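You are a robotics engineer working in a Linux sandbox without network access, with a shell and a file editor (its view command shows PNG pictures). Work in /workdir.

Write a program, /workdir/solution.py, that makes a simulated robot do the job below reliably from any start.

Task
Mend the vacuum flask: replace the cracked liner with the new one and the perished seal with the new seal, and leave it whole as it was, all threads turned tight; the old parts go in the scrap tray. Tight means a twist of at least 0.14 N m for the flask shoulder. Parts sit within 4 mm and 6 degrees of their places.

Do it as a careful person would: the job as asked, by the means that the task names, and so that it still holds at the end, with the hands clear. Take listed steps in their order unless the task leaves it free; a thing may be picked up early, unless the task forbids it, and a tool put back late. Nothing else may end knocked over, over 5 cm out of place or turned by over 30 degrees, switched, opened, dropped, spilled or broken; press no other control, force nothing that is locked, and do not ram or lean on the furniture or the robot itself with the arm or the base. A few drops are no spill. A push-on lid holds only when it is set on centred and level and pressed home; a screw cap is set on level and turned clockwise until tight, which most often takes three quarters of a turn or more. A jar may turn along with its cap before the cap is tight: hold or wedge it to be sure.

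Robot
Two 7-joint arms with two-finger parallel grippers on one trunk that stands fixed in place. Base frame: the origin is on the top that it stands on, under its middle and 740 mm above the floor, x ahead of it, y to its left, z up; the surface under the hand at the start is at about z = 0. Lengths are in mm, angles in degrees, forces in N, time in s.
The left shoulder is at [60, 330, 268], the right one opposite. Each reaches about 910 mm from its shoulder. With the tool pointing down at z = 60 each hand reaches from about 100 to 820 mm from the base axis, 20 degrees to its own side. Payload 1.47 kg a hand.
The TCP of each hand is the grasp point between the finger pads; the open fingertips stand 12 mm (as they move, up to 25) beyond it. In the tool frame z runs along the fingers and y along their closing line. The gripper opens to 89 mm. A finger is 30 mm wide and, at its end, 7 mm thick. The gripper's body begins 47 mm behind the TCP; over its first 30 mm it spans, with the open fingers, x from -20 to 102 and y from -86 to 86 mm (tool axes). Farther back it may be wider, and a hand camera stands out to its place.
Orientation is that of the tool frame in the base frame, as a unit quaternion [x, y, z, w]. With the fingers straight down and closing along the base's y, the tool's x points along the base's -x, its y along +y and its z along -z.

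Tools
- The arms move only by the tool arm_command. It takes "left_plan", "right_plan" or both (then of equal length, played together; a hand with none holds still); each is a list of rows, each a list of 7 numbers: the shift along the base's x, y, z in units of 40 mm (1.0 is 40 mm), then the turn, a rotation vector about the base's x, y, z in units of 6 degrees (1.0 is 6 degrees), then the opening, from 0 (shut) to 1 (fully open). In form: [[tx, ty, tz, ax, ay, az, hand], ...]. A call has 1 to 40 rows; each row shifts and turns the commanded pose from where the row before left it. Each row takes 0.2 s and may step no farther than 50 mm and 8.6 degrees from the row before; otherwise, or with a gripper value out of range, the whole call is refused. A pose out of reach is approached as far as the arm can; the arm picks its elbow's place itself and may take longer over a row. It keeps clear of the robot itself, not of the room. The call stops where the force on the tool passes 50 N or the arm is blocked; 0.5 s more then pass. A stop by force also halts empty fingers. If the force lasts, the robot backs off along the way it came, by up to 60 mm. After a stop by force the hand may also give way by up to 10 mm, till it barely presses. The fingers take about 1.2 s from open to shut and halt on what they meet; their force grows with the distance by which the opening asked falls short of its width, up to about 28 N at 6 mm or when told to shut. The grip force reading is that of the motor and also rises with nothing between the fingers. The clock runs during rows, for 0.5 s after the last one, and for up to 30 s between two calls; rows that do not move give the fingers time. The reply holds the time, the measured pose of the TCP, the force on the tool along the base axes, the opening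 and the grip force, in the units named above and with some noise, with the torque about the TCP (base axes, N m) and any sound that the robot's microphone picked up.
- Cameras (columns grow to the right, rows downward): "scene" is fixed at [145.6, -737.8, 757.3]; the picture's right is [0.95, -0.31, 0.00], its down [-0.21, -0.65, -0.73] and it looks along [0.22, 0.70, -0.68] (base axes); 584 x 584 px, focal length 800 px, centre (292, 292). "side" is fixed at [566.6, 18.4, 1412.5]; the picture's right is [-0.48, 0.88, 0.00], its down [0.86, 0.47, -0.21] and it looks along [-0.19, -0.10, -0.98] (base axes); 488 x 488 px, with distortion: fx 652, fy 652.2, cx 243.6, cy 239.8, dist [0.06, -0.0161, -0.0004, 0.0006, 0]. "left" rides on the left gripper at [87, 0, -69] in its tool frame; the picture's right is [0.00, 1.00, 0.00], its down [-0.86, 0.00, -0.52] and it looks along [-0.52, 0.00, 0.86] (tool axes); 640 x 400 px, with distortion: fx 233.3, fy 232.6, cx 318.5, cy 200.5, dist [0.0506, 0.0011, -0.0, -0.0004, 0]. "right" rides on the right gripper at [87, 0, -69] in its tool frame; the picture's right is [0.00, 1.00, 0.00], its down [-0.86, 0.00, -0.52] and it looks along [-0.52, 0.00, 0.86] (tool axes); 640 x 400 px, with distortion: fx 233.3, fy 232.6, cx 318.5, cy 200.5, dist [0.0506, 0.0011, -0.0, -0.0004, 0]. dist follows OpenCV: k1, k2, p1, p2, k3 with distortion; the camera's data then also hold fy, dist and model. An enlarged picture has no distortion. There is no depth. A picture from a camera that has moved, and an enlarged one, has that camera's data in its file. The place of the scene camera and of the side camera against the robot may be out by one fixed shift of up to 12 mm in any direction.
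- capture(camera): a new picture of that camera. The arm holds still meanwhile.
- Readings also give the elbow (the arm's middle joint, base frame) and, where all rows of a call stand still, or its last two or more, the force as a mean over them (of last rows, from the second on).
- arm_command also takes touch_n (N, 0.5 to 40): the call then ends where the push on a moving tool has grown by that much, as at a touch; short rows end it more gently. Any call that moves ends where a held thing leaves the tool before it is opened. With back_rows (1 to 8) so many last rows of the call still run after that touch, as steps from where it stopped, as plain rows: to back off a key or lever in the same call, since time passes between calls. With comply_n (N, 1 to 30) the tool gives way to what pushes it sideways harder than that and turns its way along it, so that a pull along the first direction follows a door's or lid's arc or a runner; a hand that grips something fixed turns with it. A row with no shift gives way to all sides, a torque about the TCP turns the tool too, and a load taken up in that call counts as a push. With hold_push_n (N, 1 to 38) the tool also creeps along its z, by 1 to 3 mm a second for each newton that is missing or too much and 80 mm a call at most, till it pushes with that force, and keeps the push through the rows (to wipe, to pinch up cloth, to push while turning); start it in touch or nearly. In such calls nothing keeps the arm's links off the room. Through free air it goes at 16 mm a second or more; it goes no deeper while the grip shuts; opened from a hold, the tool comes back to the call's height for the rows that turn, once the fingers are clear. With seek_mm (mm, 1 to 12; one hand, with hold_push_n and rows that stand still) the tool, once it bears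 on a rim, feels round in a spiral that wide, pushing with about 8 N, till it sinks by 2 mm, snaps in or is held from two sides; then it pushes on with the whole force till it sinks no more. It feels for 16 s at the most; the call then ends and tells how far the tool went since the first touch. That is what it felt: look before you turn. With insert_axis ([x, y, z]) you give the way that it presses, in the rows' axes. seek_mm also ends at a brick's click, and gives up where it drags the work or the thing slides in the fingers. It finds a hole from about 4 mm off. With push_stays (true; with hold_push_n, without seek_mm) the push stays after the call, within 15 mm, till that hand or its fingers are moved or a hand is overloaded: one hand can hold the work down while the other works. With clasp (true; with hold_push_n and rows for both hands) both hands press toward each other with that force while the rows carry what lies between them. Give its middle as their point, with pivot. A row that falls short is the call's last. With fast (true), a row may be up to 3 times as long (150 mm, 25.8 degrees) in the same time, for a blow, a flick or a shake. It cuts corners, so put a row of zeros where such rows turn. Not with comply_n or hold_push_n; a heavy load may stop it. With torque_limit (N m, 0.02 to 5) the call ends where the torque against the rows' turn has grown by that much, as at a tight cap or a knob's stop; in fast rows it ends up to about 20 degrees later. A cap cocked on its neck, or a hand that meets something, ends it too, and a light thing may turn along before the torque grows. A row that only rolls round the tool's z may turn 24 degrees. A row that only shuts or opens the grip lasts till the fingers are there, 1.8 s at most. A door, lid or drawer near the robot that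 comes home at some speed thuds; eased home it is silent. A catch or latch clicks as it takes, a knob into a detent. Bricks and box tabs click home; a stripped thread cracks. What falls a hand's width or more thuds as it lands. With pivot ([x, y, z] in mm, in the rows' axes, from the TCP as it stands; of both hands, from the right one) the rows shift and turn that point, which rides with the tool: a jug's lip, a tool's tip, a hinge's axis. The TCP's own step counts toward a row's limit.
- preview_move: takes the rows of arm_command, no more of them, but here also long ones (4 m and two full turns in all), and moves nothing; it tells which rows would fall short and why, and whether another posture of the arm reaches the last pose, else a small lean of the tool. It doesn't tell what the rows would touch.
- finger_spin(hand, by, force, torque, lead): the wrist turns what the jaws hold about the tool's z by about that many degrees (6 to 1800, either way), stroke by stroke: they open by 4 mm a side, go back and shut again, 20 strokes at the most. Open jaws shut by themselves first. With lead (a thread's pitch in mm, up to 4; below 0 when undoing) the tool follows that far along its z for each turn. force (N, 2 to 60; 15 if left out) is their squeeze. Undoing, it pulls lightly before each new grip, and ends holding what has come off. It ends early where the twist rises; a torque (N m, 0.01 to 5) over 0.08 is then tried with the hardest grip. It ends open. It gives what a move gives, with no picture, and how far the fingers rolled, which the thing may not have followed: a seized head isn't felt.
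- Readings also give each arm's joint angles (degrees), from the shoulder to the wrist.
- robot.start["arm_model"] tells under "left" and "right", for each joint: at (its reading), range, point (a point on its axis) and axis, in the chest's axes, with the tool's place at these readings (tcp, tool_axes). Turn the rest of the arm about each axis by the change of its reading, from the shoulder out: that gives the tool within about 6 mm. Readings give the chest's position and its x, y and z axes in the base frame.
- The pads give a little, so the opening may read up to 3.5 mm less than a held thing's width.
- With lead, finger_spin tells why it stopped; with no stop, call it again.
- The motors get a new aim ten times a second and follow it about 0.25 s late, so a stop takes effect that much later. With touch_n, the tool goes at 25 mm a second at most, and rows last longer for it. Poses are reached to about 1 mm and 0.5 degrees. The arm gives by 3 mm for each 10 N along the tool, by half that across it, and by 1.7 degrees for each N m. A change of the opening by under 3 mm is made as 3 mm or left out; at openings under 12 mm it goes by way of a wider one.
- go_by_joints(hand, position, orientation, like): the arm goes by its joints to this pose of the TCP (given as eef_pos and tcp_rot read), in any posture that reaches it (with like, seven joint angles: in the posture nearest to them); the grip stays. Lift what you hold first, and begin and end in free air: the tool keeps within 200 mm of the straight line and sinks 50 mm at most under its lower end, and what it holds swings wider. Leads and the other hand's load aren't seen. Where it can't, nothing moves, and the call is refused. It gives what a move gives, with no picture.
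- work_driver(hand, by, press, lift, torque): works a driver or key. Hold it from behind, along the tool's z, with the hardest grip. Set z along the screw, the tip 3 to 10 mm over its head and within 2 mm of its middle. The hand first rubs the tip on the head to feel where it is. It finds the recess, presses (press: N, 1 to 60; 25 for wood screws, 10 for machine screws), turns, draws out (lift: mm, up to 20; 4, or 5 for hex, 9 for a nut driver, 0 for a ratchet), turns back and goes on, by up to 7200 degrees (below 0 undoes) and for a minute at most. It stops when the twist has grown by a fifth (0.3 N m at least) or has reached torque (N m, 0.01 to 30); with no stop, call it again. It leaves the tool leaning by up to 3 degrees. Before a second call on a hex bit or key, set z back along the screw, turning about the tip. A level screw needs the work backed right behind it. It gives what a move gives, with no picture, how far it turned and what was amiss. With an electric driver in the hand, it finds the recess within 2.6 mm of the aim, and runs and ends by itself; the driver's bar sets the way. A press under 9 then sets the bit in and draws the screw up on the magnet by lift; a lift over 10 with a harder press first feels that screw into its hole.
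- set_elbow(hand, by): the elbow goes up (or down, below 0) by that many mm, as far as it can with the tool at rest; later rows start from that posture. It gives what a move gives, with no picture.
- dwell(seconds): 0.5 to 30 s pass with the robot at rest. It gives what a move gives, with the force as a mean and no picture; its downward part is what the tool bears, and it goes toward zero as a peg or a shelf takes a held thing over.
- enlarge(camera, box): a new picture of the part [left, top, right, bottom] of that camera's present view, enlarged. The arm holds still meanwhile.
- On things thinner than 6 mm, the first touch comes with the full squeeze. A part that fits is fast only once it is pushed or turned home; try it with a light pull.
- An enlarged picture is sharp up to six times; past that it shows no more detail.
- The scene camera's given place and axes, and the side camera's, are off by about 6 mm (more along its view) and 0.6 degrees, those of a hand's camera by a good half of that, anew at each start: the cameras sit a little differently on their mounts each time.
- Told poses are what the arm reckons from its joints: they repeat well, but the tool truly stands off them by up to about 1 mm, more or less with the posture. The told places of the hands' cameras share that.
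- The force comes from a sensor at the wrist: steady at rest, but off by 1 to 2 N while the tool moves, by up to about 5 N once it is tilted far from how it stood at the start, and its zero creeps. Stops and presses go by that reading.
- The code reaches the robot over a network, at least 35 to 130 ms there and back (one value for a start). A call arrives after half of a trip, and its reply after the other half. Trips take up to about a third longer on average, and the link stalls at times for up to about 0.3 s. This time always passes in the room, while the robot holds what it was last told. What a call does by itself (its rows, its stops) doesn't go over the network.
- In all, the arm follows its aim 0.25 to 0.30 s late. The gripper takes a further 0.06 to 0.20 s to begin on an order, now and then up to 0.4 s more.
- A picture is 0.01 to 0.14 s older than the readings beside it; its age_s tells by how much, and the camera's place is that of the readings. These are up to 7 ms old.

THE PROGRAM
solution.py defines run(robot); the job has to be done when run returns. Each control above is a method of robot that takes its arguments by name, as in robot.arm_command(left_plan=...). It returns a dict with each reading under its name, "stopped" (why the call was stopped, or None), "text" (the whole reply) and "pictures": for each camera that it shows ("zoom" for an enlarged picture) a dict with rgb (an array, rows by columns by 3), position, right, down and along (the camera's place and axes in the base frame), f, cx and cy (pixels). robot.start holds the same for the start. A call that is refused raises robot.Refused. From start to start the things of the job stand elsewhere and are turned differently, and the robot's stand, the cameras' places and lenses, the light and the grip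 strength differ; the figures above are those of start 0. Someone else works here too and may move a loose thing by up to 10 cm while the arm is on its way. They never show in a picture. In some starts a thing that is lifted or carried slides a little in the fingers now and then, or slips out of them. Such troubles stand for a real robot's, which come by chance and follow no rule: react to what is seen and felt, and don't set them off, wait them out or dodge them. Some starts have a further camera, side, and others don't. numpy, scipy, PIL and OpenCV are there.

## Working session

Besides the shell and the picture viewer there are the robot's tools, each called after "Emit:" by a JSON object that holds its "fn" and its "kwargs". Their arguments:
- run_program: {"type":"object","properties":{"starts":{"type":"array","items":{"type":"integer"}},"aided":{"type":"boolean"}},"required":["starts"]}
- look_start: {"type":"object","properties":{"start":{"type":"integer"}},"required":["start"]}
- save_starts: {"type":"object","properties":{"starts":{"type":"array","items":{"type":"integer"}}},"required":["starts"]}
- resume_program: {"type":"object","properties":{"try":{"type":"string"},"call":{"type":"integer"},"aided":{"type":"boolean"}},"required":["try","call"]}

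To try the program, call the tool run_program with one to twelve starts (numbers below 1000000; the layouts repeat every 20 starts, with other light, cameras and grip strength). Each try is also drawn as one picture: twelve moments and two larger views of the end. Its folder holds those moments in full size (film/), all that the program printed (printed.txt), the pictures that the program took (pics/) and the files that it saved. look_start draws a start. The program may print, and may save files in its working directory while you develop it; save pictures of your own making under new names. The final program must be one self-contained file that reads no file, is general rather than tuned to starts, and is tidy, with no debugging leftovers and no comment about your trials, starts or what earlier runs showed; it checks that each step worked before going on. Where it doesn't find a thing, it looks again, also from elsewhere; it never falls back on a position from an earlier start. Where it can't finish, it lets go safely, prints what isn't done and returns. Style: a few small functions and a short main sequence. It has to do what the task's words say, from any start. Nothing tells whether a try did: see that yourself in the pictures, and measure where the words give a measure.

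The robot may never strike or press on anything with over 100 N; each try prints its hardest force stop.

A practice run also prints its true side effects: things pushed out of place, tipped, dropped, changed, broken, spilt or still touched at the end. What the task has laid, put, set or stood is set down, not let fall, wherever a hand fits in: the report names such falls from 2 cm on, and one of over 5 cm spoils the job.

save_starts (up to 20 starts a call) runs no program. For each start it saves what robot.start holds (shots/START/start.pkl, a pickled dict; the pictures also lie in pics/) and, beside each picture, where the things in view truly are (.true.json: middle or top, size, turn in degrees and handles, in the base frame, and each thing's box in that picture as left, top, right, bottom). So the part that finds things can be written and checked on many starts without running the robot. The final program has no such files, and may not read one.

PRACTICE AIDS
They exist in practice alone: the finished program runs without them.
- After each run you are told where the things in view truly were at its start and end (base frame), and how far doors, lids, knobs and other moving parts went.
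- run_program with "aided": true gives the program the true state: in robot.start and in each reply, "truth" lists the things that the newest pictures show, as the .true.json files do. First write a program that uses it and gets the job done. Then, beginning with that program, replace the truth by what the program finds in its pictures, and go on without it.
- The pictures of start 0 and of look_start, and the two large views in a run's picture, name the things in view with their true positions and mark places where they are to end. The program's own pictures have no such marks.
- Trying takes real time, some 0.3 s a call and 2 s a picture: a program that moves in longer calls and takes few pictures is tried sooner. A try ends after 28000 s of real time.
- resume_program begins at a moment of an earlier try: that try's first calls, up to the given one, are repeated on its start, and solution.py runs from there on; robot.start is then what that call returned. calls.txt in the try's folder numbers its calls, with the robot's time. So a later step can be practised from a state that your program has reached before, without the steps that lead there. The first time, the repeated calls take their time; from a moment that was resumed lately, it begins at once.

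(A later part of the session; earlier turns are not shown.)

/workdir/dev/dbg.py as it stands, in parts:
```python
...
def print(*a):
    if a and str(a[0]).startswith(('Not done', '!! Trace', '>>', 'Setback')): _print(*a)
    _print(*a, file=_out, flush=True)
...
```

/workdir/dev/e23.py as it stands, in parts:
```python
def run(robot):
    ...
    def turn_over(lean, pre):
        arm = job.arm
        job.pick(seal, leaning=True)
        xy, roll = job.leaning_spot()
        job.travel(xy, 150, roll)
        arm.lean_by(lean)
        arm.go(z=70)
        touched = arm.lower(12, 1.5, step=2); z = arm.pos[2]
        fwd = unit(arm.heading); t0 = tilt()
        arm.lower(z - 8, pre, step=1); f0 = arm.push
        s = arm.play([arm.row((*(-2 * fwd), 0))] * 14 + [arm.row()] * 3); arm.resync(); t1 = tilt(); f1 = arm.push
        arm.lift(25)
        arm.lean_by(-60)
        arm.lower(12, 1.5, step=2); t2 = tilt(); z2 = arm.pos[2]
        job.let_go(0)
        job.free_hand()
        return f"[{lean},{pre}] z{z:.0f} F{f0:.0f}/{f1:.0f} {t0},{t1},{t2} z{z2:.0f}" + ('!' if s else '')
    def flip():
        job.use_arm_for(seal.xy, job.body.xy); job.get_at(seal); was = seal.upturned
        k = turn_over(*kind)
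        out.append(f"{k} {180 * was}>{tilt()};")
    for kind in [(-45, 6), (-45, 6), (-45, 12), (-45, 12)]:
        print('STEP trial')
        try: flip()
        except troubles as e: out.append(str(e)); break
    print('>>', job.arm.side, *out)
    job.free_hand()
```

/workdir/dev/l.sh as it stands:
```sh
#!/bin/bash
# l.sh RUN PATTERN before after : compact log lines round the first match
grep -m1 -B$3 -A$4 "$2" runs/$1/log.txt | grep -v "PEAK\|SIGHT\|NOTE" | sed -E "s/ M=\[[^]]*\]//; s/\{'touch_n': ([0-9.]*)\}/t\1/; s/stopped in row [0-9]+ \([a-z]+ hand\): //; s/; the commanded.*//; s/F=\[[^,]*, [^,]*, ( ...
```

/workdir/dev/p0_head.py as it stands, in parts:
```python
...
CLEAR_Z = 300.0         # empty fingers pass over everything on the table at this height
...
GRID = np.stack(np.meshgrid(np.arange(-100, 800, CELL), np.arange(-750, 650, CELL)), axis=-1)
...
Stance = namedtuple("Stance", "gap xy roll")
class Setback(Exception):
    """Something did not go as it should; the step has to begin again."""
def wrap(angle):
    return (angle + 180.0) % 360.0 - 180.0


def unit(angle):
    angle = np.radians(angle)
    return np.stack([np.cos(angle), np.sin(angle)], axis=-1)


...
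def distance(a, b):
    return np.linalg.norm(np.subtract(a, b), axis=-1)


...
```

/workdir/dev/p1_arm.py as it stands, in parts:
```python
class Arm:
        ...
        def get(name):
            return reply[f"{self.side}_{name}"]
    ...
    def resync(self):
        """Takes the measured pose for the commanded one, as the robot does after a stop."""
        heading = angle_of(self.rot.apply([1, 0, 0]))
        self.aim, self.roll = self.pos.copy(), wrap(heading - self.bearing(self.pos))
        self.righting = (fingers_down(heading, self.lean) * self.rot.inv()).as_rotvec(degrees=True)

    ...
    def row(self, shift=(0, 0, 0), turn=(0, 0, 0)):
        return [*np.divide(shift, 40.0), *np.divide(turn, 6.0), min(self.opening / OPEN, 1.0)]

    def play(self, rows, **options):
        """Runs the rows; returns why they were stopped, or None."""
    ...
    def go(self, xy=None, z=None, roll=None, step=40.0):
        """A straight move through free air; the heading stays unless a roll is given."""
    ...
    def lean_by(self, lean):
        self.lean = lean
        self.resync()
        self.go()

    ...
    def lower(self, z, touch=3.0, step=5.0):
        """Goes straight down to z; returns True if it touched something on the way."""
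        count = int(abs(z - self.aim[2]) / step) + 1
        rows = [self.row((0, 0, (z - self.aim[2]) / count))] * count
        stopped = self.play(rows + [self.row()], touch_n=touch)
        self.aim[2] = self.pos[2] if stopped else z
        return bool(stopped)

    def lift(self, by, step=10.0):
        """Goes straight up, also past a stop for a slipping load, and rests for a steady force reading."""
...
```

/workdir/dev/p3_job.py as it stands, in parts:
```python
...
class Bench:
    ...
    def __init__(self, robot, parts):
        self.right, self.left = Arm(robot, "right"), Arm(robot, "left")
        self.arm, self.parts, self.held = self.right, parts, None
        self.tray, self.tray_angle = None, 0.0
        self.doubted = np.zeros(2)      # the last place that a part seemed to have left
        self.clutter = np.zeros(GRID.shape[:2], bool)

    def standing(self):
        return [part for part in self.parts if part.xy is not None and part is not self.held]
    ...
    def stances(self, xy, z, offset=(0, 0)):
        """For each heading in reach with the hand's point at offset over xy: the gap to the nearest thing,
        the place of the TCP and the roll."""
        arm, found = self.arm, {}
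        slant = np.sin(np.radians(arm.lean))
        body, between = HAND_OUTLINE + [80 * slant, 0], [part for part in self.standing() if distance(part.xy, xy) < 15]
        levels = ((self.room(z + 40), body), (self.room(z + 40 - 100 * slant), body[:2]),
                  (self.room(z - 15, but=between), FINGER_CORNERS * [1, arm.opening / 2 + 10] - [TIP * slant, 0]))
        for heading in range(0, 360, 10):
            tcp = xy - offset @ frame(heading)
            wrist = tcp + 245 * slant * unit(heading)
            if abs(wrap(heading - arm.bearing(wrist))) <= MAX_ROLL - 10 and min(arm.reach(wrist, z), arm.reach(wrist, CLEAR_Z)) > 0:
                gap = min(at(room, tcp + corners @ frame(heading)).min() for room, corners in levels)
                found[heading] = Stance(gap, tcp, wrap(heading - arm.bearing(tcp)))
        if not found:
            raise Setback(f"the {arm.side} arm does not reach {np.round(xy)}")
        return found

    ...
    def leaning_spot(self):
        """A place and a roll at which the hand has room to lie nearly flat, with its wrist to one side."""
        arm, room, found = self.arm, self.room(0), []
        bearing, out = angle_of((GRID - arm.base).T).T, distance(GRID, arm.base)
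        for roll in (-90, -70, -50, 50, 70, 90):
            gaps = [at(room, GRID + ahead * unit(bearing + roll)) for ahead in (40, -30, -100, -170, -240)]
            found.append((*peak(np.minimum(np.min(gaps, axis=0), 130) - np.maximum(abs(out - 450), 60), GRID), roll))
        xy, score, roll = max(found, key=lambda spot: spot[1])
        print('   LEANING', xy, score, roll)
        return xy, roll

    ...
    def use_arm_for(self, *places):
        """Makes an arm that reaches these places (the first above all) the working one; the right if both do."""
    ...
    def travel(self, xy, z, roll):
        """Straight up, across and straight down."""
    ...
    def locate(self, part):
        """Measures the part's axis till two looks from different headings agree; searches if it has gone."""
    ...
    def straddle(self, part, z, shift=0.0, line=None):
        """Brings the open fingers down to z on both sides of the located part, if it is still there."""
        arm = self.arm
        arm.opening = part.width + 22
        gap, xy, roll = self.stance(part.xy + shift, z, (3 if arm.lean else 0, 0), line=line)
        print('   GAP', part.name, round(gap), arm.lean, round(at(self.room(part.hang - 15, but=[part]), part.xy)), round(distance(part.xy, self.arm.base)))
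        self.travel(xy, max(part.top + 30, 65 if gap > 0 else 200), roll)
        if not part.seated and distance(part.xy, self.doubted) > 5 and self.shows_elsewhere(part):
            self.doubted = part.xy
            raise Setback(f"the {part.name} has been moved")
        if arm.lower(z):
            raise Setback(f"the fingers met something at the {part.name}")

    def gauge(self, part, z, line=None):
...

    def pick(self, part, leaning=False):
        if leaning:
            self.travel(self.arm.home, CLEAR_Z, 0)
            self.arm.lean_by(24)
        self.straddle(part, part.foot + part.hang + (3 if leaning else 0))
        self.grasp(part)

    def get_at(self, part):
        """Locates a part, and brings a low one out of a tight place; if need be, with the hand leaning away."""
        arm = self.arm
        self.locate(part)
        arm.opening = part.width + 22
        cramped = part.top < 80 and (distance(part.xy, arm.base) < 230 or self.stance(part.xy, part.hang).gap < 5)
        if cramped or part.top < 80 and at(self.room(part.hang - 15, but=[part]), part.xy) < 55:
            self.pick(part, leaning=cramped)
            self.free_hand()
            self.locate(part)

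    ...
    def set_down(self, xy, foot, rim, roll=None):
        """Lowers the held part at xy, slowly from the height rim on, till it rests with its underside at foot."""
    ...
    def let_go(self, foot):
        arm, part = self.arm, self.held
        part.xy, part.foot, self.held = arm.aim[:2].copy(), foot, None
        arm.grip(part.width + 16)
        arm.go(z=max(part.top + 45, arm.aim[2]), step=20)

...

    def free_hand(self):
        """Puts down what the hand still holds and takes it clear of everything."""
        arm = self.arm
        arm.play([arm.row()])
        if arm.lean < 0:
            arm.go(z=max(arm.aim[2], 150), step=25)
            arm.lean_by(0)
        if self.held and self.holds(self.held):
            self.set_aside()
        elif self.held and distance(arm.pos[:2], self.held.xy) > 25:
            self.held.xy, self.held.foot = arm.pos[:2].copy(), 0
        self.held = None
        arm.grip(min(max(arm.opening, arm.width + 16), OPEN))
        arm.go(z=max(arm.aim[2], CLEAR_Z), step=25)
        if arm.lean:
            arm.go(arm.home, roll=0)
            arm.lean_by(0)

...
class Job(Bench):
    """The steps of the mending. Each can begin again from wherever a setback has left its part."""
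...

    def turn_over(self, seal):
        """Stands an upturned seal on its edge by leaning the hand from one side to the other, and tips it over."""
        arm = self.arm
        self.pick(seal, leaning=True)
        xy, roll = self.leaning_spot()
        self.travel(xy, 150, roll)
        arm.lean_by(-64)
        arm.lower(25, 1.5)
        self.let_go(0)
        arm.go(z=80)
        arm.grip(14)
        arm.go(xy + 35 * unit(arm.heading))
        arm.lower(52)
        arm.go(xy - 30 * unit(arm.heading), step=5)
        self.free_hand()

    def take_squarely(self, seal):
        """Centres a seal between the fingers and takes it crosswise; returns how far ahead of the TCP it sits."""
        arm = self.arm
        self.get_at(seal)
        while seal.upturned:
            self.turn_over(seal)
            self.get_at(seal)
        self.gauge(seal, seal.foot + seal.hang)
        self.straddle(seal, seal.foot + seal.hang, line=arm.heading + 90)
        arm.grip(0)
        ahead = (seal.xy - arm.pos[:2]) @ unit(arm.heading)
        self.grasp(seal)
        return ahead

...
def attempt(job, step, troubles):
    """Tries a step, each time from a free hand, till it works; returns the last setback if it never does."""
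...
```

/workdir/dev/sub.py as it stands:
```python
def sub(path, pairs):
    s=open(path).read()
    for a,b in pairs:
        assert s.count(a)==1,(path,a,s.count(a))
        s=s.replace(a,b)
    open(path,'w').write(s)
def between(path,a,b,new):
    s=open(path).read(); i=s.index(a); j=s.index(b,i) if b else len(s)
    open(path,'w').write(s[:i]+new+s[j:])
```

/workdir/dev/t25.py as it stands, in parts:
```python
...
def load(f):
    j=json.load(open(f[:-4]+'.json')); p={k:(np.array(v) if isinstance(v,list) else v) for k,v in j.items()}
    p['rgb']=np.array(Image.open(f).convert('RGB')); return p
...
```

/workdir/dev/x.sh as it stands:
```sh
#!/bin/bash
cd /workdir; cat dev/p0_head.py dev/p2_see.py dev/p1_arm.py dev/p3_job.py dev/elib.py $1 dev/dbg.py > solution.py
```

```bash
cd /workdir && grep -m1 -A22 LEANING runs/075_start6/log.txt | cut -c1-230 | sed -E 's/ j=\[[^]]*\]//'
```

```text
   LEANING [ 500. -205.] 46.30145812734651 50
  46   97.9 r 12  p=[326.9, -58.9, 300.4] h=160 F=[-0.1, -1.1, -0.2] M=[0.16, -0.02, 0.06] w=20.4 g=27.7
  47  101.1 r 13  p=[500.0, -205.2, 300.5] h=66 F=[0.0, 0.5, 0.6] M=[-0.03, -0.02, 0.02] w=20.4 g=27.9
  48  103.1 r 7  p=[499.7, -204.8, 149.8] h=66 F=[-0.3, 0.4, 0.4] M=[-0.02, -0.07, 0.03] w=20.4 g=27.5
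  49  106.5 r 14  p=[500.2, -205.0, 150.2] h=66 F=[-0.05, -1.42, -0.26] M=[0.2, 0.02, 0.08] w=20.4 g=27.9
  50  107.9 r 4  p=[499.9, -204.7, 69.5] h=66 F=[0.0, -1.8, -0.6] M=[0.23, 0.0, 0.07] w=20.8 g=28.3
  51  113.3 r 31 {'touch_n': 1.5} p=[500.1, -205.1, 28.6] h=66 F=[0.2, -1.8, 0.1] M=[0.18, 0.0, 0.06] w=20.4 g=28.0 STOP stopped in row 24 (right hand): the force on the tool changed by as much a
  52 r capture :
      T new seal [510.0, -184.0, 22.0] yaw -45.0 tilt 69 [-9.0, 53.0]
  53  114.9 r 10 {'touch_n': 6} p=[500.0, -205.2, 28.5] h=66 F=[0.1, -1.8, 0.3] M=[0.22, 0.01, 0.08] w=20.4 g=27.9 STOP stopped in row 5 (right hand): the force on the tool changed by as much as 
  54  118.9 r 17  p=[489.2, -230.3, 28.5] h=66 F=[-0.03, -1.52, -0.01] M=[0.19, 0.03, 0.08] w=20.4 g=28.1
  55 r capture :
      T new seal [499.0, -209.0, 22.0] yaw -45.0 tilt 69 [-9.0, 53.0]
  56  120.7 r 6  p=[488.9, -230.5, 53.5] h=66 F=[-0.15, -1.43, -0.28] M=[0.18, -0.01, 0.05] w=20.4 g=28.0
  57  122.3 r 5  p=[488.3, -230.1, 53.0] h=66 F=[-0.1, -1.62, -0.19] M=[0.17, 0.01, 0.09] w=20.4 g=28.4
  58  126.1 r 22 {'touch_n': 1.5} p=[489.1, -230.4, 25.3] h=66 F=[-0.4, -2.4, 0.4] M=[0.18, 0.0, 0.09] w=20.4 g=28.1 STOP stopped in row 16 (right hand): the force on the tool changed by as much 
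  59 r capture :
      T new seal [499.0, -209.0, 25.0] yaw -30.0 tilt 84 [-6.0, 57.0]
  60  128.0 r 3  p=[489.1, -230.4, 25.3] h=66 F=[-0.21, -2.07, -0.1] M=[0.16, -0.01, 0.08] w=59.6 g=0.2
  61  129.2 r 3  p=[488.5, -230.0, 57.0] h=66 F=[-0.3, -1.8, -0.2] M=[0.16, -0.01, 0.06] w=59.6 g=0.0
  62  130.0 r 1  p=[488.6, -230.1, 56.8] h=66 F=[-0.27, -1.85, -0.22] M=[0.16, 0.0, 0.06] w=59.6 g=0.2
  63  131.6 r 5  p=[488.3, -230.2, 150.1] h=66 F=[0.0, -1.8, -0.3] M=[0.16, 0.01, 0.11] w=59.6 g=0.0
  64  134.8 r 13  p=[488.6, -230.5, 150.2] h=66 F=[-0.28, -0.56, 0.24] M=[0.07, -0.03, 0.0] w=59.6 g=0.1
```

```bash
cd /workdir && python3 - <<'E'
import sys; sys.path.insert(0,'dev')
from sub import *
sub('dev/e23.py',[("arm.lower(z - 8, pre, step=1); f0 = arm.push","arm.play([arm.row((0, 0, -pre / 2))] * 2 + [arm.row()] * 3); f0 = arm.push"),
("[(-45, 6), (-45, 6), (-45, 12), (-45, 12)]","[(-42, 2), (-42, 2), (-42, 3.5), (-42, 3.5)]")])
E
dev/x.sh dev/e23.py
```

```text
(no output)
```

Emit:
{"fn": "run_program", "kwargs": {"starts": [1,6,9], "aided": true}}

```text
start 1: the program ran to its end; ended at 184 s after 91 calls; force stops 0; side effects: none; picture: runs/076_start1/film.png
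truly, at the start (base frame, mm): flask body middle [233.0, -90.0, 68.0], turned -86.0 degrees; new liner middle [427.0, -298.0, 96.0], turned -123.0 degrees; new seal middle [451.0, -11.0, 6.0], turned 118.0 degrees; flask cover middle [231.0, -65.0, 207.0], turned -86.0 degrees; flask shoulder middle [231.0, -65.0, 166.0], turned -86.0 degrees; scrap tray top [383.0, 250.0, 4.0], turned 90.0 degrees; liner carton middle [427.0, -298.0, 25.0], turned -123.0 degrees
truly, at the end (base frame, mm): flask body middle [233.0, -90.0, 68.0], turned -86.0 degrees; new liner middle [427.0, -298.0, 96.0], turned -123.0 degrees; new seal middle [476.0, -522.0, 21.0], turned 149.0 degrees; pouring ring middle [231.0, -65.0, 211.0], turned -86.0 degrees; cork stopper middle [231.0, -65.0, 207.0], turned -86.0 degrees; flask cover middle [505.0, -140.0, 36.0], turned -86.0 degrees; flask shoulder middle [231.0, -65.0, 166.0], turned -86.0 degrees; scrap tray top [383.0, 250.0, 4.0], turned 90.0 degrees; spares carton middle [683.0, -480.0, 60.0], turned -86.0 degrees
>> right [-42,2] z31 F5/-0 66,90,108 z26 0>90; the new seal was not found

start 6: the program ran to its end; ended at 351 s after 180 calls; force stops 0; side effects: none; picture: runs/076_start6/film.png
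truly, at the start (base frame, mm): flask body middle [232.0, 93.0, 68.0], turned -106.0 degrees; new liner middle [332.0, -186.0, 96.0], turned -92.0 degrees; new seal middle [325.0, -58.0, 6.0], turned 18.0 degrees; flask cover middle [239.0, 117.0, 207.0], turned -106.0 degrees; flask shoulder middle [239.0, 117.0, 166.0], turned -106.0 degrees; scrap tray top [333.0, 350.0, 4.0], turned 90.0 degrees
truly, at the end (base frame, mm): flask body middle [232.0, 93.0, 68.0], turned -106.0 degrees; new liner middle [332.0, -186.0, 96.0], turned -92.0 degrees; new seal middle [507.0, -171.0, 6.0], turned 23.0 degrees; pouring ring middle [239.0, 117.0, 211.0], turned -106.0 degrees; cork stopper middle [239.0, 117.0, 207.0], turned -106.0 degrees; flask cover middle [440.0, 21.0, 36.0], turned -76.0 degrees; flask shoulder middle [239.0, 117.0, 166.0], turned -106.0 degrees; scrap tray top [333.0, 350.0, 4.0], turned 90.0 degrees; liner carton middle [332.0, -186.0, 25.0], turned -92.0 degrees; spares carton middle [633.0, -380.0, 60.0], turned -86.0 degrees
>> right [-42,2] z29 F4/5 66,66,84 z26 0>0; [-42,2] z29 F4/4 65,66,83 z26 0>0; [-42,3.5] z29 F5/4 65,66,83 z26 0>0; [-42,3.5] z29 F5/5 66,65,83 z26 0>0;

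start 9: the program ran to its end; ended at 376 s after 191 calls; force stops 0; side effects: none; picture: runs/076_start9/film.png
truly, at the start (base frame, mm): flask body middle [431.0, 71.0, 68.0], turned -90.0 degrees; new liner middle [518.0, -179.0, 96.0], turned -114.0 degrees; new seal middle [406.0, -49.0, 6.0], turned 46.0 degrees; flask cover middle [431.0, 96.0, 207.0], turned -90.0 degrees; flask shoulder middle [431.0, 96.0, 166.0], turned -90.0 degrees; scrap tray top [383.0, 350.0, 4.0], turned 90.0 degrees; liner carton middle [518.0, -179.0, 25.0], turned -114.0 degrees
truly, at the end (base frame, mm): flask body middle [431.0, 71.0, 68.0], turned -90.0 degrees; new liner middle [518.0, -179.0, 96.0], turned -114.0 degrees; new seal middle [462.0, -417.0, 6.0], turned -76.0 degrees; flask cover middle [225.0, 77.0, 36.0], turned -90.0 degrees; flask shoulder middle [431.0, 96.0, 166.0], turned -90.0 degrees; scrap tray top [383.0, 350.0, 4.0], turned 90.0 degrees; spares carton middle [683.0, -380.0, 60.0], turned -86.0 degrees; liner carton middle [518.0, -179.0, 25.0], turned -114.0 degrees
>> right [-42,2] z29 F6/5 66,66,84 z26 0>0; [-42,2] z30 F7/4 65,80,97 z26 0>180; [-42,3.5] z29 F10/9 114,113,96 z26 180>180; [-42,3.5] z30 F9/6 114,90,72 z26 180>180;
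```

```bash
cd /workdir && cat > dev/e23.py <<'E'


def run(robot):
    job, troubles = Job(robot), (Setback, robot.Refused)
    for step in [job.find_the_parts, job.take_the_cover_off]:
        if attempt(job, step, troubles): return print('Not done', step.__name__)
    seal = job.new_seal; out = []
    def tilt():
        robot.capture(camera=job.arm.side); return robot.T['new seal']['tilt']
    def turn_over(leans, pre):
        arm = job.arm; txt = ''
        job.pick(seal)
        xy, roll = job.leaning_spot()
        job.travel(xy, 150, roll)
        fwd = unit(arm.heading)
        for lean in leans:
            arm.lean_by(lean)
            arm.go(xy, z=60)
            arm.lower(12, 1.5, step=2); z = arm.pos[2]; t0 = tilt()
            arm.play([arm.row((0, 0, -pre / 2))] * 2 + [arm.row()] * 3); f0 = arm.push
            s = arm.play([arm.row((*(-2 * fwd), 0))] * 14 + [arm.row()] * 3); arm.resync(); t1 = tilt(); f1 = arm.push
            arm.lift(25)
            txt += f" z{z:.0f} F{f0:.0f}/{f1:.0f} {t0}-{t1}" + ('!' if s else '')
        arm.lean_by(-62)
        arm.lower(12, 1.5, step=2); t2 = tilt(); z2 = arm.pos[2]
        job.let_go(0)
        job.free_hand()
        return f"[{pre}]{txt} end{t2} z{z2:.0f}"
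    def flip():
        job.use_arm_for(seal.xy, job.body.xy); job.get_at(seal); was = seal.upturned
        k = turn_over(*kind)
        out.append(f"{k} {180 * was}>{tilt()};")
    for kind in [((-62, -42, -22), 5), ((-62, -42, -22), 5), ((-62, -42, -22), 3.5), ((-62, -42, -22), 3.5)]:
        print('STEP trial')
        try: flip()
        except troubles as e: out.append(str(e)); break
    print('>>', job.arm.side, *out)
    job.free_hand()
E
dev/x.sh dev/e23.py
```

```text
(no output)
```

Emit:
{"fn": "run_program", "kwargs": {"starts": [1,6,9], "aided": true}}

```text
start 1: the program ran to its end; ended at 483 s after 251 calls; force stops 0; side effects: none; picture: runs/077_start1/film.png
truly, at the start (base frame, mm): flask body middle [233.0, -90.0, 68.0], turned -86.0 degrees; new liner middle [427.0, -298.0, 96.0], turned -123.0 degrees; new seal middle [451.0, -11.0, 6.0], turned 118.0 degrees; flask cover middle [231.0, -65.0, 207.0], turned -86.0 degrees; flask shoulder middle [231.0, -65.0, 166.0], turned -86.0 degrees; scrap tray top [383.0, 250.0, 4.0], turned 90.0 degrees; liner carton middle [427.0, -298.0, 25.0], turned -123.0 degrees
truly, at the end (base frame, mm): flask body middle [233.0, -90.0, 68.0], turned -85.0 degrees; new liner middle [427.0, -298.0, 96.0], turned -123.0 degrees; new seal middle [507.0, -486.0, 6.0], turned -154.0 degrees; pouring ring middle [231.0, -64.0, 211.0], turned -86.0 degrees; cork stopper middle [231.0, -64.0, 207.0], turned -85.0 degrees; flask cover middle [505.0, -141.0, 36.0], turned -86.0 degrees; flask shoulder middle [231.0, -64.0, 166.0], turned -85.0 degrees; scrap tray top [383.0, 250.0, 4.0], turned 90.0 degrees; spares carton middle [687.0, -479.0, 60.0], turned -87.0 degrees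; liner carton middle [427.0, -298.0, 25.0], turned -123.0 degrees
>> right [5] z31 F12/10 62-65 z34 F12/11 44-45 z33 F11/11 24-23 end63 z31 0>0; [5] z30 F12/10 62-64 z33 F12/11 43-44 z32 F11/10 23-23 end63 z30 0>0; [3.5] z29 F7/8 62-64 z33 F7/9 43-44 z32 F7/8 23-24 end63 z29 0>0; [3.5] z30 F7/8 62-63 z33 F7/9 42-43 z32 F7/8 22-23 end62 z31 0>0;

start 6: the program ran to its end; ended at 444 s after 234 calls; force stops 0; side effects: none; picture: runs/077_start6/film.png
truly, at the start (base frame, mm): flask body middle [232.0, 93.0, 68.0], turned -106.0 degrees; new liner middle [332.0, -186.0, 96.0], turned -92.0 degrees; new seal middle [325.0, -58.0, 6.0], turned 18.0 degrees; flask cover middle [239.0, 117.0, 207.0], turned -106.0 degrees; flask shoulder middle [239.0, 117.0, 166.0], turned -106.0 degrees; scrap tray top [333.0, 350.0, 4.0], turned 90.0 degrees
truly, at the end (base frame, mm): flask body middle [232.0, 93.0, 68.0], turned -106.0 degrees; new liner middle [332.0, -186.0, 96.0], turned -92.0 degrees; new seal middle [498.0, -178.0, 6.0], turned -156.0 degrees; pouring ring middle [239.0, 117.0, 211.0], turned -106.0 degrees; cork stopper middle [239.0, 117.0, 207.0], turned -106.0 degrees; flask cover middle [436.0, 21.0, 36.0], turned -76.0 degrees; flask shoulder middle [239.0, 117.0, 166.0], turned -106.0 degrees; scrap tray top [333.0, 350.0, 4.0], turned 90.0 degrees; liner carton middle [332.0, -186.0, 25.0], turned -92.0 degrees; spares carton middle [633.0, -380.0, 60.0], turned -86.0 degrees
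>> right [5] z31 F12/8 62-64 z34 F12/8 43-43 z33 F11/7 22-22 end62 z31 0>0; [5] z31 F12/8 62-63 z34 F12/7 42-43 z33 F11/7 22-22 end61 z31 0>0; [3.5] z32 F7/7 62-63 z34 F7/6 42-43 z33 F7/5 22-22 end62 z32 0>0; [3.5] z31 F9/7 62-63 z34 F7/6 42-43 z32 F7/6 22-22 end63 z31 0>0;

start 9: the program ran to its end; ended at 195 s after 99 calls; force stops 0; side effects: none; picture: runs/077_start9/film.png
truly, at the start (base frame, mm): flask body middle [431.0, 71.0, 68.0], turned -90.0 degrees; new liner middle [518.0, -179.0, 96.0], turned -114.0 degrees; new seal middle [406.0, -49.0, 6.0], turned 46.0 degrees; flask cover middle [431.0, 96.0, 207.0], turned -90.0 degrees; flask shoulder middle [431.0, 96.0, 166.0], turned -90.0 degrees; scrap tray top [383.0, 350.0, 4.0], turned 90.0 degrees; liner carton middle [518.0, -179.0, 25.0], turned -114.0 degrees
truly, at the end (base frame, mm): flask body middle [431.0, 71.0, 68.0], turned -90.0 degrees; new liner middle [518.0, -179.0, 96.0], turned -114.0 degrees; new seal middle [461.0, -333.0, 6.0], turned 59.0 degrees; flask cover middle [224.0, 77.0, 36.0], turned -90.0 degrees; flask shoulder middle [431.0, 96.0, 166.0], turned -90.0 degrees; scrap tray top [383.0, 350.0, 4.0], turned 90.0 degrees; spares carton middle [683.0, -380.0, 60.0], turned -86.0 degrees; liner carton middle [518.0, -179.0, 25.0], turned -114.0 degrees
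>> right [5] z31 F11/8 62-59 z32 F13/8 38-37 z29 F14/9 16-16 end56 z29 0>0; the new seal has been moved
```

```bash
cd /workdir && python3 - <<'E'
import sys; sys.path.insert(0,'dev')
from sub import *
sub('dev/p3_job.py',[
('''    def pick(self, part, leaning=False):
        if leaning:
            self.travel(self.arm.home, CLEAR_Z, 0)
            self.arm.lean_by(24)
        self.straddle(part, part.foot + part.hang + (3 if leaning else 0))
''','''    def pick(self, part, lean=0):
        if lean:
            self.travel(self.arm.home, CLEAR_Z, 0)
            self.arm.lean_by(lean)
        self.straddle(part, part.foot + part.hang + (3 if lean else 0))
'''),
('self.pick(part, leaning=cramped)','self.pick(part, 24 if cramped else 0)'),
('''(3 if arm.lean else 0, 0), line=line)''','''(14 - 0.46 * arm.lean if arm.lean else 0, 0), line=line)'''),
])
between('dev/p3_job.py','    def turn_over(self','    def take_squarely','''    def turn_over(self, seal):
        """Turns an upturned seal past its edge by leaning the hand from one side far to the other.
        It is taken from the top of the cover, as the table would be in the way of the first lean."""
        arm, cover = self.arm, self.cover
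        self.pick(seal)
        self.locate(cover)
        self.set_down(cover.xy, cover.top, cover.top)
        self.let_go(cover.top)
        self.locate(seal)
        self.pick(seal, 55)
        xy, roll = self.leaning_spot()
        self.travel(xy, 150, roll)
        arm.lean_by(-68)
        arm.lower(15, 1.5, step=3)
        self.let_go(0)
        self.free_hand()

''')
E
cat > dev/e23.py <<'E'


def run(robot):
    job, troubles = Job(robot), (Setback, robot.Refused)
    for step in [job.find_the_parts, job.take_the_cover_off]:
        if attempt(job, step, troubles): return print('Not done', step.__name__)
    seal = job.new_seal; out = []
    def tilt():
        robot.capture(camera=job.arm.side); return robot.T['new seal']['tilt']
    _lg = job.let_go
    def let_go(foot):
        if job.arm.lean < 0: out.append(f"z{job.arm.pos[2]:.0f} t{tilt()}")
        _lg(foot)
    job.let_go = let_go
    def flip():
        job.use_arm_for(seal.xy, job.body.xy); job.get_at(seal); was = seal.upturned
        job.turn_over(seal)
        out.append(f"{180 * was}>{tilt()};")
    for kind in range(4):
        print('STEP trial')
        try: flip()
        except troubles as e: out.append(str(e)); break
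    print('>>', job.arm.side, *out)
    job.free_hand()
E
dev/x.sh dev/e23.py
```

```text
(no output)
```

Emit:
{"fn": "run_program", "kwargs": {"starts": [1,3,6,9], "aided": true}}

```text
start 1: the program ran to its end; ended at 561 s after 263 calls; force stops 0; side effects: none; picture: runs/078_start1/film.png
truly, at the start (base frame, mm): flask body middle [233.0, -90.0, 68.0], turned -86.0 degrees; new liner middle [427.0, -298.0, 96.0], turned -123.0 degrees; new seal middle [451.0, -11.0, 6.0], turned 118.0 degrees; flask cover middle [231.0, -65.0, 207.0], turned -86.0 degrees; flask shoulder middle [231.0, -65.0, 166.0], turned -86.0 degrees; scrap tray top [383.0, 250.0, 4.0], turned 90.0 degrees; liner carton middle [427.0, -298.0, 25.0], turned -123.0 degrees
truly, at the end (base frame, mm): flask body middle [232.0, -90.0, 68.0], turned -87.0 degrees; new liner middle [427.0, -298.0, 96.0], turned -123.0 degrees; new seal middle [475.0, -528.0, 6.0], turned 22.0 degrees; pouring ring middle [231.0, -65.0, 211.0], turned -87.0 degrees; cork stopper middle [231.0, -65.0, 207.0], turned -87.0 degrees; flask cover middle [504.0, -135.0, 36.0], turned -84.0 degrees; flask shoulder middle [231.0, -65.0, 166.0], turned -87.0 degrees; scrap tray top [383.0, 250.0, 4.0], turned 90.0 degrees; spares carton middle [683.0, -480.0, 60.0], turned -86.0 degrees; liner carton middle [427.0, -298.0, 25.0], turned -123.0 degrees
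>> right z23 t123 0>180; z23 t57 180>0; z23 t123 0>180; z23 t57 180>0;

start 3: the program ran to its end; ended at 184 s after 93 calls; force stops 0; side effects: none; picture: runs/078_start3/film.png
truly, at the start (base frame, mm): flask body middle [324.0, -156.0, 68.0], turned -90.0 degrees; new liner middle [389.0, -311.0, 96.0], turned -119.0 degrees; new seal middle [534.0, -229.0, 6.0], turned 177.0 degrees; flask cover middle [324.0, -131.0, 207.0], turned -90.0 degrees; flask shoulder middle [324.0, -131.0, 166.0], turned -90.0 degrees; scrap tray top [383.0, 150.0, 4.0], turned 90.0 degrees; liner carton middle [389.0, -311.0, 25.0], turned -119.0 degrees; flask leaflet middle [630.0, 102.0, 133.0], turned -94.0 degrees; scrap tray middle [383.0, 150.0, 18.0], turned -90.0 degrees
truly, at the end (base frame, mm): flask body middle [324.0, -156.0, 68.0], turned -90.0 degrees; new liner middle [389.0, -311.0, 96.0], turned -119.0 degrees; new seal middle [567.0, -210.0, 6.0], turned 75.0 degrees; pouring ring middle [324.0, -131.0, 211.0], turned -90.0 degrees; cork stopper middle [324.0, -131.0, 207.0], turned -90.0 degrees; flask cover middle [155.0, -6.0, 36.0], turned -111.0 degrees; flask shoulder middle [324.0, -131.0, 166.0], turned -90.0 degrees; scrap tray top [383.0, 150.0, 4.0], turned 90.0 degrees; liner carton middle [389.0, -311.0, 25.0], turned -119.0 degrees
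>> right the right hand was held up on its way (None)

start 6: the program ran to its end; ended at 164 s after 81 calls; force stops 0; side effects: none; picture: runs/078_start6/film.png
truly, at the start (base frame, mm): flask body middle [232.0, 93.0, 68.0], turned -106.0 degrees; new liner middle [332.0, -186.0, 96.0], turned -92.0 degrees; new seal middle [325.0, -58.0, 6.0], turned 18.0 degrees; flask cover middle [239.0, 117.0, 207.0], turned -106.0 degrees; flask shoulder middle [239.0, 117.0, 166.0], turned -106.0 degrees; scrap tray top [333.0, 350.0, 4.0], turned 90.0 degrees
truly, at the end (base frame, mm): flask body middle [232.0, 93.0, 68.0], turned -106.0 degrees; new liner middle [332.0, -186.0, 96.0], turned -92.0 degrees; new seal middle [511.0, -88.0, 6.0], turned -116.0 degrees; pouring ring middle [239.0, 117.0, 211.0], turned -106.0 degrees; cork stopper middle [239.0, 117.0, 207.0], turned -106.0 degrees; flask cover middle [434.0, 22.0, 36.0], turned -75.0 degrees; flask shoulder middle [239.0, 117.0, 166.0], turned -106.0 degrees; scrap tray top [333.0, 350.0, 4.0], turned 90.0 degrees; liner carton middle [332.0, -186.0, 25.0], turned -92.0 degrees; spares carton middle [633.0, -380.0, 60.0], turned -86.0 degrees
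>> right the right hand was held up on its way (None)

start 9: the program ran to its end; ended at 567 s after 266 calls; force stops 0; side effects: none; picture: runs/078_start9/film.png
truly, at the start (base frame, mm): flask body middle [431.0, 71.0, 68.0], turned -90.0 degrees; new liner middle [518.0, -179.0, 96.0], turned -114.0 degrees; new seal middle [406.0, -49.0, 6.0], turned 46.0 degrees; flask cover middle [431.0, 96.0, 207.0], turned -90.0 degrees; flask shoulder middle [431.0, 96.0, 166.0], turned -90.0 degrees; scrap tray top [383.0, 350.0, 4.0], turned 90.0 degrees; liner carton middle [518.0, -179.0, 25.0], turned -114.0 degrees
truly, at the end (base frame, mm): flask body middle [431.0, 71.0, 68.0], turned -90.0 degrees; new liner middle [518.0, -179.0, 96.0], turned -114.0 degrees; new seal middle [449.0, -397.0, 6.0], turned 136.0 degrees; flask cover middle [225.0, 74.0, 36.0], turned -91.0 degrees; flask shoulder middle [431.0, 96.0, 166.0], turned -90.0 degrees; scrap tray top [383.0, 350.0, 4.0], turned 90.0 degrees; spares carton middle [683.0, -380.0, 60.0], turned -86.0 degrees; liner carton middle [518.0, -179.0, 25.0], turned -114.0 degrees
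>> right z23 t123 0>180; z23 t58 180>0; z23 t123 0>180; z23 t57 180>0;
```

```bash
cd /workdir; for s in 3 6; do echo == $s; grep -v "PEAK\|SIGHT\|NOTE\|UNDERS" runs/078_start$s/log.txt | grep -B8 -A1 "^>>" | sed -E 's/ M=\[[^]]*\]//; s/F=\[[^]]*\]//' | cut -c1-150; done; for s in 1 9; do echo == $s; W=150 dev/l.sh 078_start$s LEANING 16 8; done
```

```text
== 3
   THERE new seal 0.55 0.1
  77  147.4 r 4 {'touch_n': 3.0} p=[157.6, 7.1, 99.4] h=70  w=66.0 g=0.0 j=[56, 36, 20, 99, -5, 102, 10]
  78  149.9 r 3  p=[157.2, 7.1, 99.9] h=70  w=20.8 g=25.1 j=[56, 36, 20, 99, -5, 102, 10]
  79  151.8 r 7  p=[157.4, 6.7, 115.2] h=70  w=20.8 g=25.3 j=[56, 34, 20, 99, -5, 104, 10]
   LEANING [ 120. -750.] 70.0 -90
  80  154.3 r 9  p=[157.4, 6.5, 299.7] h=70  w=20.8 g=25.3 j=[55, 23, 22, 84, -1, 129, 10]
  81  158.1 r 39  p=[144.6, -294.5, 300.0] h=-26  w=20.8 g=25.3 j=[10, -38, -20, 144, 12, 122, 28]
  82  159.4 r 4  p=[144.6, -294.6, 300.0] h=-26  w=20.8 g=24.8 j=[10, -38, -20, 144, 12, 122, 28]
>> right the right hand was held up on its way (None)
  83  160.2 r 1  p=[144.6, -294.7, 300.0] h=-26  w=20.8 g=25.5 j=[10, -38, -20, 144, 12, 122, 28]
== 6
   THERE new seal 0.74 0.2
  65  133.3 r 4 {'touch_n': 3.0} p=[444.0, 15.0, 99.6] h=-30  w=66.0 g=0.1 j=[27, 43, -5, 86, 44, 93, 37]
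  66  135.9 r 3  p=[444.2, 14.8, 100.4] h=-30  w=20.8 g=23.2 j=[27, 43, -5, 86, 44, 93, 37]
  67  137.9 r 7  p=[444.0, 14.7, 114.7] h=-30  w=20.8 g=22.8 j=[27, 42, -5, 86, 44, 94, 38]
   LEANING [ 500. -205.] 46.30145812734651 50
  68  140.4 r 9  p=[443.8, 15.4, 300.1] h=-30  w=20.8 g=23.2 j=[26, 31, -6, 74, 46, 111, 53]
  69  141.8 r 13  p=[460.3, -49.4, 299.5] h=-2  w=20.8 g=23.3 j=[21, 62, 2, 21, 34, 145, 44]
  70  143.2 r 4  p=[460.3, -49.3, 299.5] h=-2  w=20.8 g=22.8 j=[21, 61, 2, 21, 34, 145, 44]
>> right the right hand was held up on its way (None)
  71  144.0 r 1  p=[460.3, -49.3, 299.5] h=-2  w=20.8 g=23.3 j=[21, 61, 2, 21, 34, 145, 44]
== 1
UNDERSIDE 0.99
LOCATED new seal [503.82,-137.89] err [-0.2  0.1] cam [1.38,-0.31,0.3,0.04]
68 r 14  p=[339.8,-200.0,299.9] h=25 F0.1 w=60.1 g=0.0 j=[49,-36,-18,135,-11,79,11]
69 r 12  p=[339.8,-199.7,299.5] h=25 F0.04 w=60.1 g=0.1 j=[47,15,-25,96,2,126,-5]
GAP new seal 74 55 -28 484
70 r 2  p=[340.1,-200.9,300.4] h=25 F0.0 w=65.9 g=0.0 j=[47,14,-25,96,2,126,-5]
71 r 8  p=[513.4,-144.4,300.4] h=-30 F0.1 w=65.9 g=0.0 j=[23,44,-34,57,52,134,36]
72 r 8  p=[513.6,-143.2,113.6] h=-30 F-0.3 w=65.9 g=0.1 j=[28,53,-33,73,49,114,21]
73 r capture straddle:new seal
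T pouring ring [231.0,-65.0,211.0] yaw -87.0 tilt 0 [201.0,221.0]
T cork stopper [231.0,-65.0,207.0] yaw -87.0 tilt 0 [178.0,236.0]
THERE new seal 0.9 0.09
74 r 4 t3.0 p=[513.3,-143.0,99.3] h=-30 F0.2 w=65.9 g=0.0 j=[28,54,-33,74,49,113,20]
75 r 3  p=[513.4,-142.9,100.3] h=-30 F0.78 w=20.4 g=21.9 j=[28,54,-33,74,49,113,20]
76 r 7  p=[513.2,-142.8,114.9] h=-30 F-0.18 w=20.4 g=21.8 j=[28,53,-35,73,50,115,20]
LEANING [ 475. -520.] 20.156097709406993 -90
77 r 9  p=[512.7,-142.8,300.3] h=-30 F-0.2 w=20.4 g=22.2 j=[23,44,-34,57,52,134,36]
78 r 20  p=[475.0,-519.7,299.9] h=-115 F0.1 w=20.4 g=22.0 j=[11,16,-67,107,59,104,49]
79 r go_by_joints  p=[475.0,-519.9,300.4] h=-114 F0.0 w=20.4 g=22.4 j=[-28,8,-22,108,50,95,54]
80 r go_by_joints  p=[474.9,-519.6,300.4] h=-115 F0.0 w=20.4 g=21.5 j=[-61,7,12,108,47,92,56]
81 r 7  p=[475.1,-520.0,150.0] h=-115 F0.3 w=20.4 g=22.3 j=[-57,19,11,117,48,77,43]
82 r 23  p=[475.6,-520.0,150.1] h=-114 F-0.11 w=20.4 g=22.3 j=[-14,28,18,112,-61,95,147]
83 r 40 t1.5 p=[475.4,-520.1,33.8] h=-114 F-0.4 w=20.4 g=22.2 j=[-12,43,15,108,-65,90,157]
84 r 7 t1.5 p=[475.0,-520.3,23.0] h=-114 F0.3 w=20.4 g=21.7 j=[-12,45,15,107,-65,90,158] STOP the force on the tool changed by as much as was asked
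== 9
UNDERSIDE 1.0
LOCATED new seal [224.9,73.28] err [-0.1 -0.7] cam [7.87,-0.61,-0.44,-0.17]
62 r 11  p=[339.3,-200.4,299.7] h=25 F0.6 w=60.0 g=0.0 j=[46,-35,-16,135,-9,79,9]
63 r 12  p=[339.8,-199.5,300.3] h=25 F1.23 w=60.0 g=0.1 j=[44,14,-21,96,2,126,-4]
GAP new seal 51 55 -29 436
64 r 2  p=[338.7,-200.5,300.2] h=25 F1.4 w=66.0 g=0.1 j=[44,14,-21,96,2,126,-4]
65 r 19  p=[213.1,75.7,300.1] h=170 F1.2 w=66.0 g=0.1 j=[76,-4,19,121,-51,85,-60]
66 r 8  p=[212.9,75.1,113.0] h=170 F1.2 w=66.0 g=0.0 j=[82,15,12,129,-61,71,-36]
67 r capture straddle:new seal
T pouring ring [431.0,96.0,211.0] yaw -90.0 tilt 0 [201.0,221.0]
T cork stopper [431.0,96.0,207.0] yaw -90.0 tilt 0 [178.0,236.0]
THERE new seal 0.4 0.17
68 r 4 t3.0 p=[213.0,75.2,99.6] h=170 F1.0 w=66.0 g=0.1 j=[82,17,12,129,-62,70,-35]
69 r 3  p=[212.6,75.1,100.2] h=170 F1.85 w=20.8 g=27.4 j=[82,17,12,129,-62,71,-35]
70 r 7  p=[213.3,75.3,114.4] h=170 F0.47 w=20.8 g=28.0 j=[81,15,12,129,-61,71,-36]
LEANING [ 445. -390.] 59.85542919409339 -50
71 r 9  p=[212.8,74.9,300.5] h=170 F0.3 w=20.8 g=28.0 j=[80,-4,15,121,-51,85,-59]
72 r 29  p=[445.6,-390.3,300.4] h=-59 F0.3 w=20.8 g=28.2 j=[12,25,-49,89,39,127,23]
73 r 7  p=[445.0,-389.7,150.3] h=-59 F0.3 w=20.8 g=28.0 j=[12,36,-47,101,41,111,11]
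74 r 23  p=[444.8,-389.5,150.4] h=-59 F1.68 w=20.8 g=27.5 j=[33,-4,-12,155,-87,67,148]
75 r 40 t1.5 p=[445.0,-389.7,34.7] h=-59 F1.7 w=20.8 g=27.9 j=[32,22,-10,149,-94,63,170]
76 r 7 t1.5 p=[445.2,-389.7,23.3] h=-59 F2.5 w=20.8 g=27.6 j=[32,25,-10,148,-94,63,172] STOP the force on the tool changed by as much as was asked
77 r capture :
T new seal [458.0,-412.0,24.0] yaw 18.0 tilt 123 [-3.0,51.0]
```

```bash
cd /workdir && python3 - <<'E'
import sys; sys.path.insert(0,'dev')
from sub import *
sub('dev/p3_job.py',[
('''        if arm.lean < 0:
            arm.go(z=max(arm.aim[2], 150), step=25)
            arm.lean_by(0)
''','''        if abs(arm.lean) > 30:
            self.straighten()
'''),
('''    def free_hand(self):
''','''    def straighten(self):
        self.arm.go(z=max(self.arm.aim[2], CLEAR_Z), step=25)
        self.arm.lean_by(0)

    def free_hand(self):
'''),
('''        self.pick(seal, 55)
''','''        self.pick(seal, 55)
        self.straighten()
'''),
('''        while seal.upturned:
            self.turn_over(seal)
            self.get_at(seal)
''','''        if seal.upturned:
            self.turn_over(seal)
            raise Setback("the new seal lay upside down")
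'''),
('''        for roll in (-90, -70, -50, 50, 70, 90):
''','''        for roll in (-90, -65, 65, 90):
'''),
('''np.maximum(abs(out - 450), 60), GRID), roll))''','''awkward, GRID), roll))'''),
('''        for roll in (-90, -65, 65, 90):
''','''        awkward = 3 * np.maximum(abs(out - 450), 70) + 10 * np.maximum(abs(bearing), 65)
        for roll in (-90, -65, 65, 90):
'''),
("xy, score, roll = max(found, key=lambda spot: spot[1])\n        print('   LEANING', xy, score, roll)","xy, _, roll = max(found, key=lambda spot: spot[1])\n        print('   LEANING', xy, _ + 860, roll)"),
('''        self.clutter = np.zeros(GRID.shape[:2], bool)

    def standing''','''        self.bumps = []                 # places and headings at which the hand met something on its way down
        self.clutter = np.zeros(GRID.shape[:2], bool)

    def standing'''),
('''                found[heading] = Stance(''','''                if any(distance(place, xy) < 15 and abs(wrap(heading - bumped)) < 25 for place, bumped in self.bumps):
                    gap = min(gap, 0) - 30
                found[heading] = Stance('''),
('''        if arm.lower(z):
            raise Setback(f"the fingers''','''        if arm.lower(z):
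            self.bumps.append((part.xy, arm.heading))
            raise Setback(f"the fingers'''),
('65 if gap > 0 else 200','65 if gap > 25 else 200'),
])
E
grep -n "T new seal\|T flask body\|GAP new seal\|Setback\|STOP" runs/071_start69/log.txt | sed -E 's/ M=\[[^]]*\]//; s/stopped in.*//' | tail -22 | cut -c1-170; ls runs/071_start69/film
```

```text
630: 416  843.1 r 36 {'touch_n': 3.0} p=[425.7, 24.5, 66.3] h=-80 F=[1.3, -0.9, 2.5] w=66.5 g=0.2 j=[52, 18, -13, 127, 50, 33, 78] STOP 
631:Setback: the fingers met something at the new seal.
671:   SIGHT new seal [426.31, 21.68] [0.0, 0.0]
675:   SIGHT new seal [426.72, 21.99] [0.0, 0.0]
679:   GAP new seal -38 24 -15 508
684: 453  918.1 r 36 {'touch_n': 3.0} p=[427.1, 23.9, 66.0] h=-80 F=[1.1, -1.0, 1.7] w=66.5 g=0.1 j=[52, 18, -14, 126, 50, 34, 78] STOP 
685:Setback: the fingers met something at the new seal.
725:   SIGHT new seal [426.31, 22.21] [0.0, 0.0]
729:   SIGHT new seal [426.44, 21.86] [0.0, 0.0]
733:   GAP new seal -38 24 -15 508
738: 490  992.8 r 36 {'touch_n': 3.0} p=[426.2, 24.9, 66.3] h=-80 F=[2.0, -0.9, 2.0] w=66.5 g=0.2 j=[52, 18, -13, 127, 50, 33, 78] STOP 
739:Setback: the fingers met something at the new seal.
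779:   SIGHT new seal [426.49, 21.98] [0.0, 0.0]
783:   SIGHT new seal [426.45, 21.81] [0.0, 0.0]
787:   GAP new seal -38 24 -15 508
793: 528 1068.9 r 36 {'touch_n': 3.0} p=[426.3, 24.7, 66.4] h=-80 F=[1.3, -1.3, 2.8] w=66.5 g=0.1 j=[52, 18, -13, 127, 50, 33, 78] STOP 
794:Setback: the fingers met something at the new seal.
835:   SIGHT new seal [426.39, 22.06] [0.0, 0.0]
839:   SIGHT new seal [426.51, 21.84] [0.0, 0.0]
843:   GAP new seal -38 24 -15 508
848: 566 1144.9 r 36 {'touch_n': 3.0} p=[426.2, 24.5, 66.4] h=-80 F=[0.3, -1.6, 3.1] w=66.5 g=0.0 j=[52, 18, -13, 127, 49, 33, 78] STOP 
849:Setback: the fingers met something at the new seal.
00_0s.png
01_42s.png
02_81s.png
03_117s.png
04_173s.png
05_247s.png
06_391s.png
07_541s.png
08_716s.png
09_843s.png
10_993s.png
11_1156s.png
```

View /workdir/runs/071_start69/film/09_843s.png

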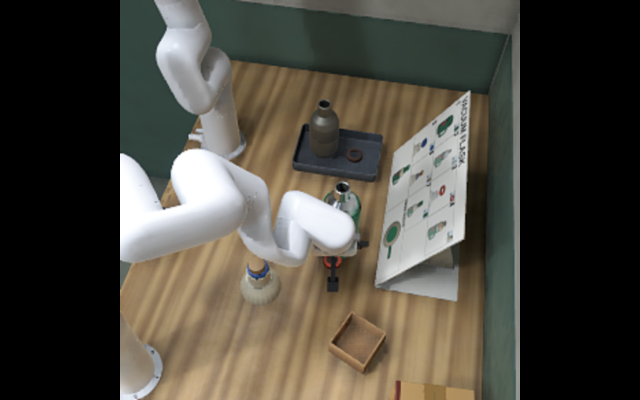

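```bash
cd /workdir && grep "T new seal\|T flask body" runs/071_start69/log.txt | tail -8; python3 - <<'E'
import json,glob
f=sorted(glob.glob('/workdir/shots/9/pics/*scene*.true.json'))[0]
for t in json.load(open(f)) if isinstance(json.load(open(f)),list) else json.load(open(f)).get('things',[]):
    if 'body' in t['name']: print(t)
E
```

```text
   SIGHT new seal [426.31, 21.68] [0.0, 0.0]
   SIGHT new seal [426.72, 21.99] [0.0, 0.0]
   SIGHT new seal [426.31, 22.21] [0.0, 0.0]
   SIGHT new seal [426.44, 21.86] [0.0, 0.0]
   SIGHT new seal [426.49, 21.98] [0.0, 0.0]
   SIGHT new seal [426.45, 21.81] [0.0, 0.0]
   SIGHT new seal [426.39, 22.06] [0.0, 0.0]
   SIGHT new seal [426.51, 21.84] [0.0, 0.0]
{'name': 'flask body', 'centre': [431.0, 71.0, 68.0], 'size': [146.0, 95.0, 135.0], 'yaw': -90.0, 'tilt': 0, 'foot_top_z': [0.0, 135.0], 'handles': [[430.0, 8.0, 74.0]], 'box': [293, 318, 373, 419]}
```

```bash
cd /workdir && cat > dev/e24.py <<'E'


def run(robot):
    job, troubles = Job(robot), (Setback, robot.Refused)
    seal = job.new_seal
    def spoil():
        job.use_arm_for(seal.xy, job.body.xy); job.get_at(seal)
        if not seal.upturned: job.turn_over(seal)
        robot.capture(camera=job.arm.side); print('>>', job.arm.side, 'tilt', robot.T['new seal']['tilt'])
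    steps = [job.find_the_parts, job.take_the_cover_off, job.unscrew_the_shoulder, job.scrap_the_seal,
             job.scrap_the_liner, job.fit_the_liner, spoil, job.fit_the_seal, job.screw_the_shoulder_on, job.put_the_cover_on]
    for step in steps:
        print('STEP', step.__name__)
        if attempt(job, step, troubles):
            print('Not done', step.__name__); break
    attempt(job, job.free_hand, troubles)
E
dev/x.sh dev/e24.py
```

```text
(no output)
```

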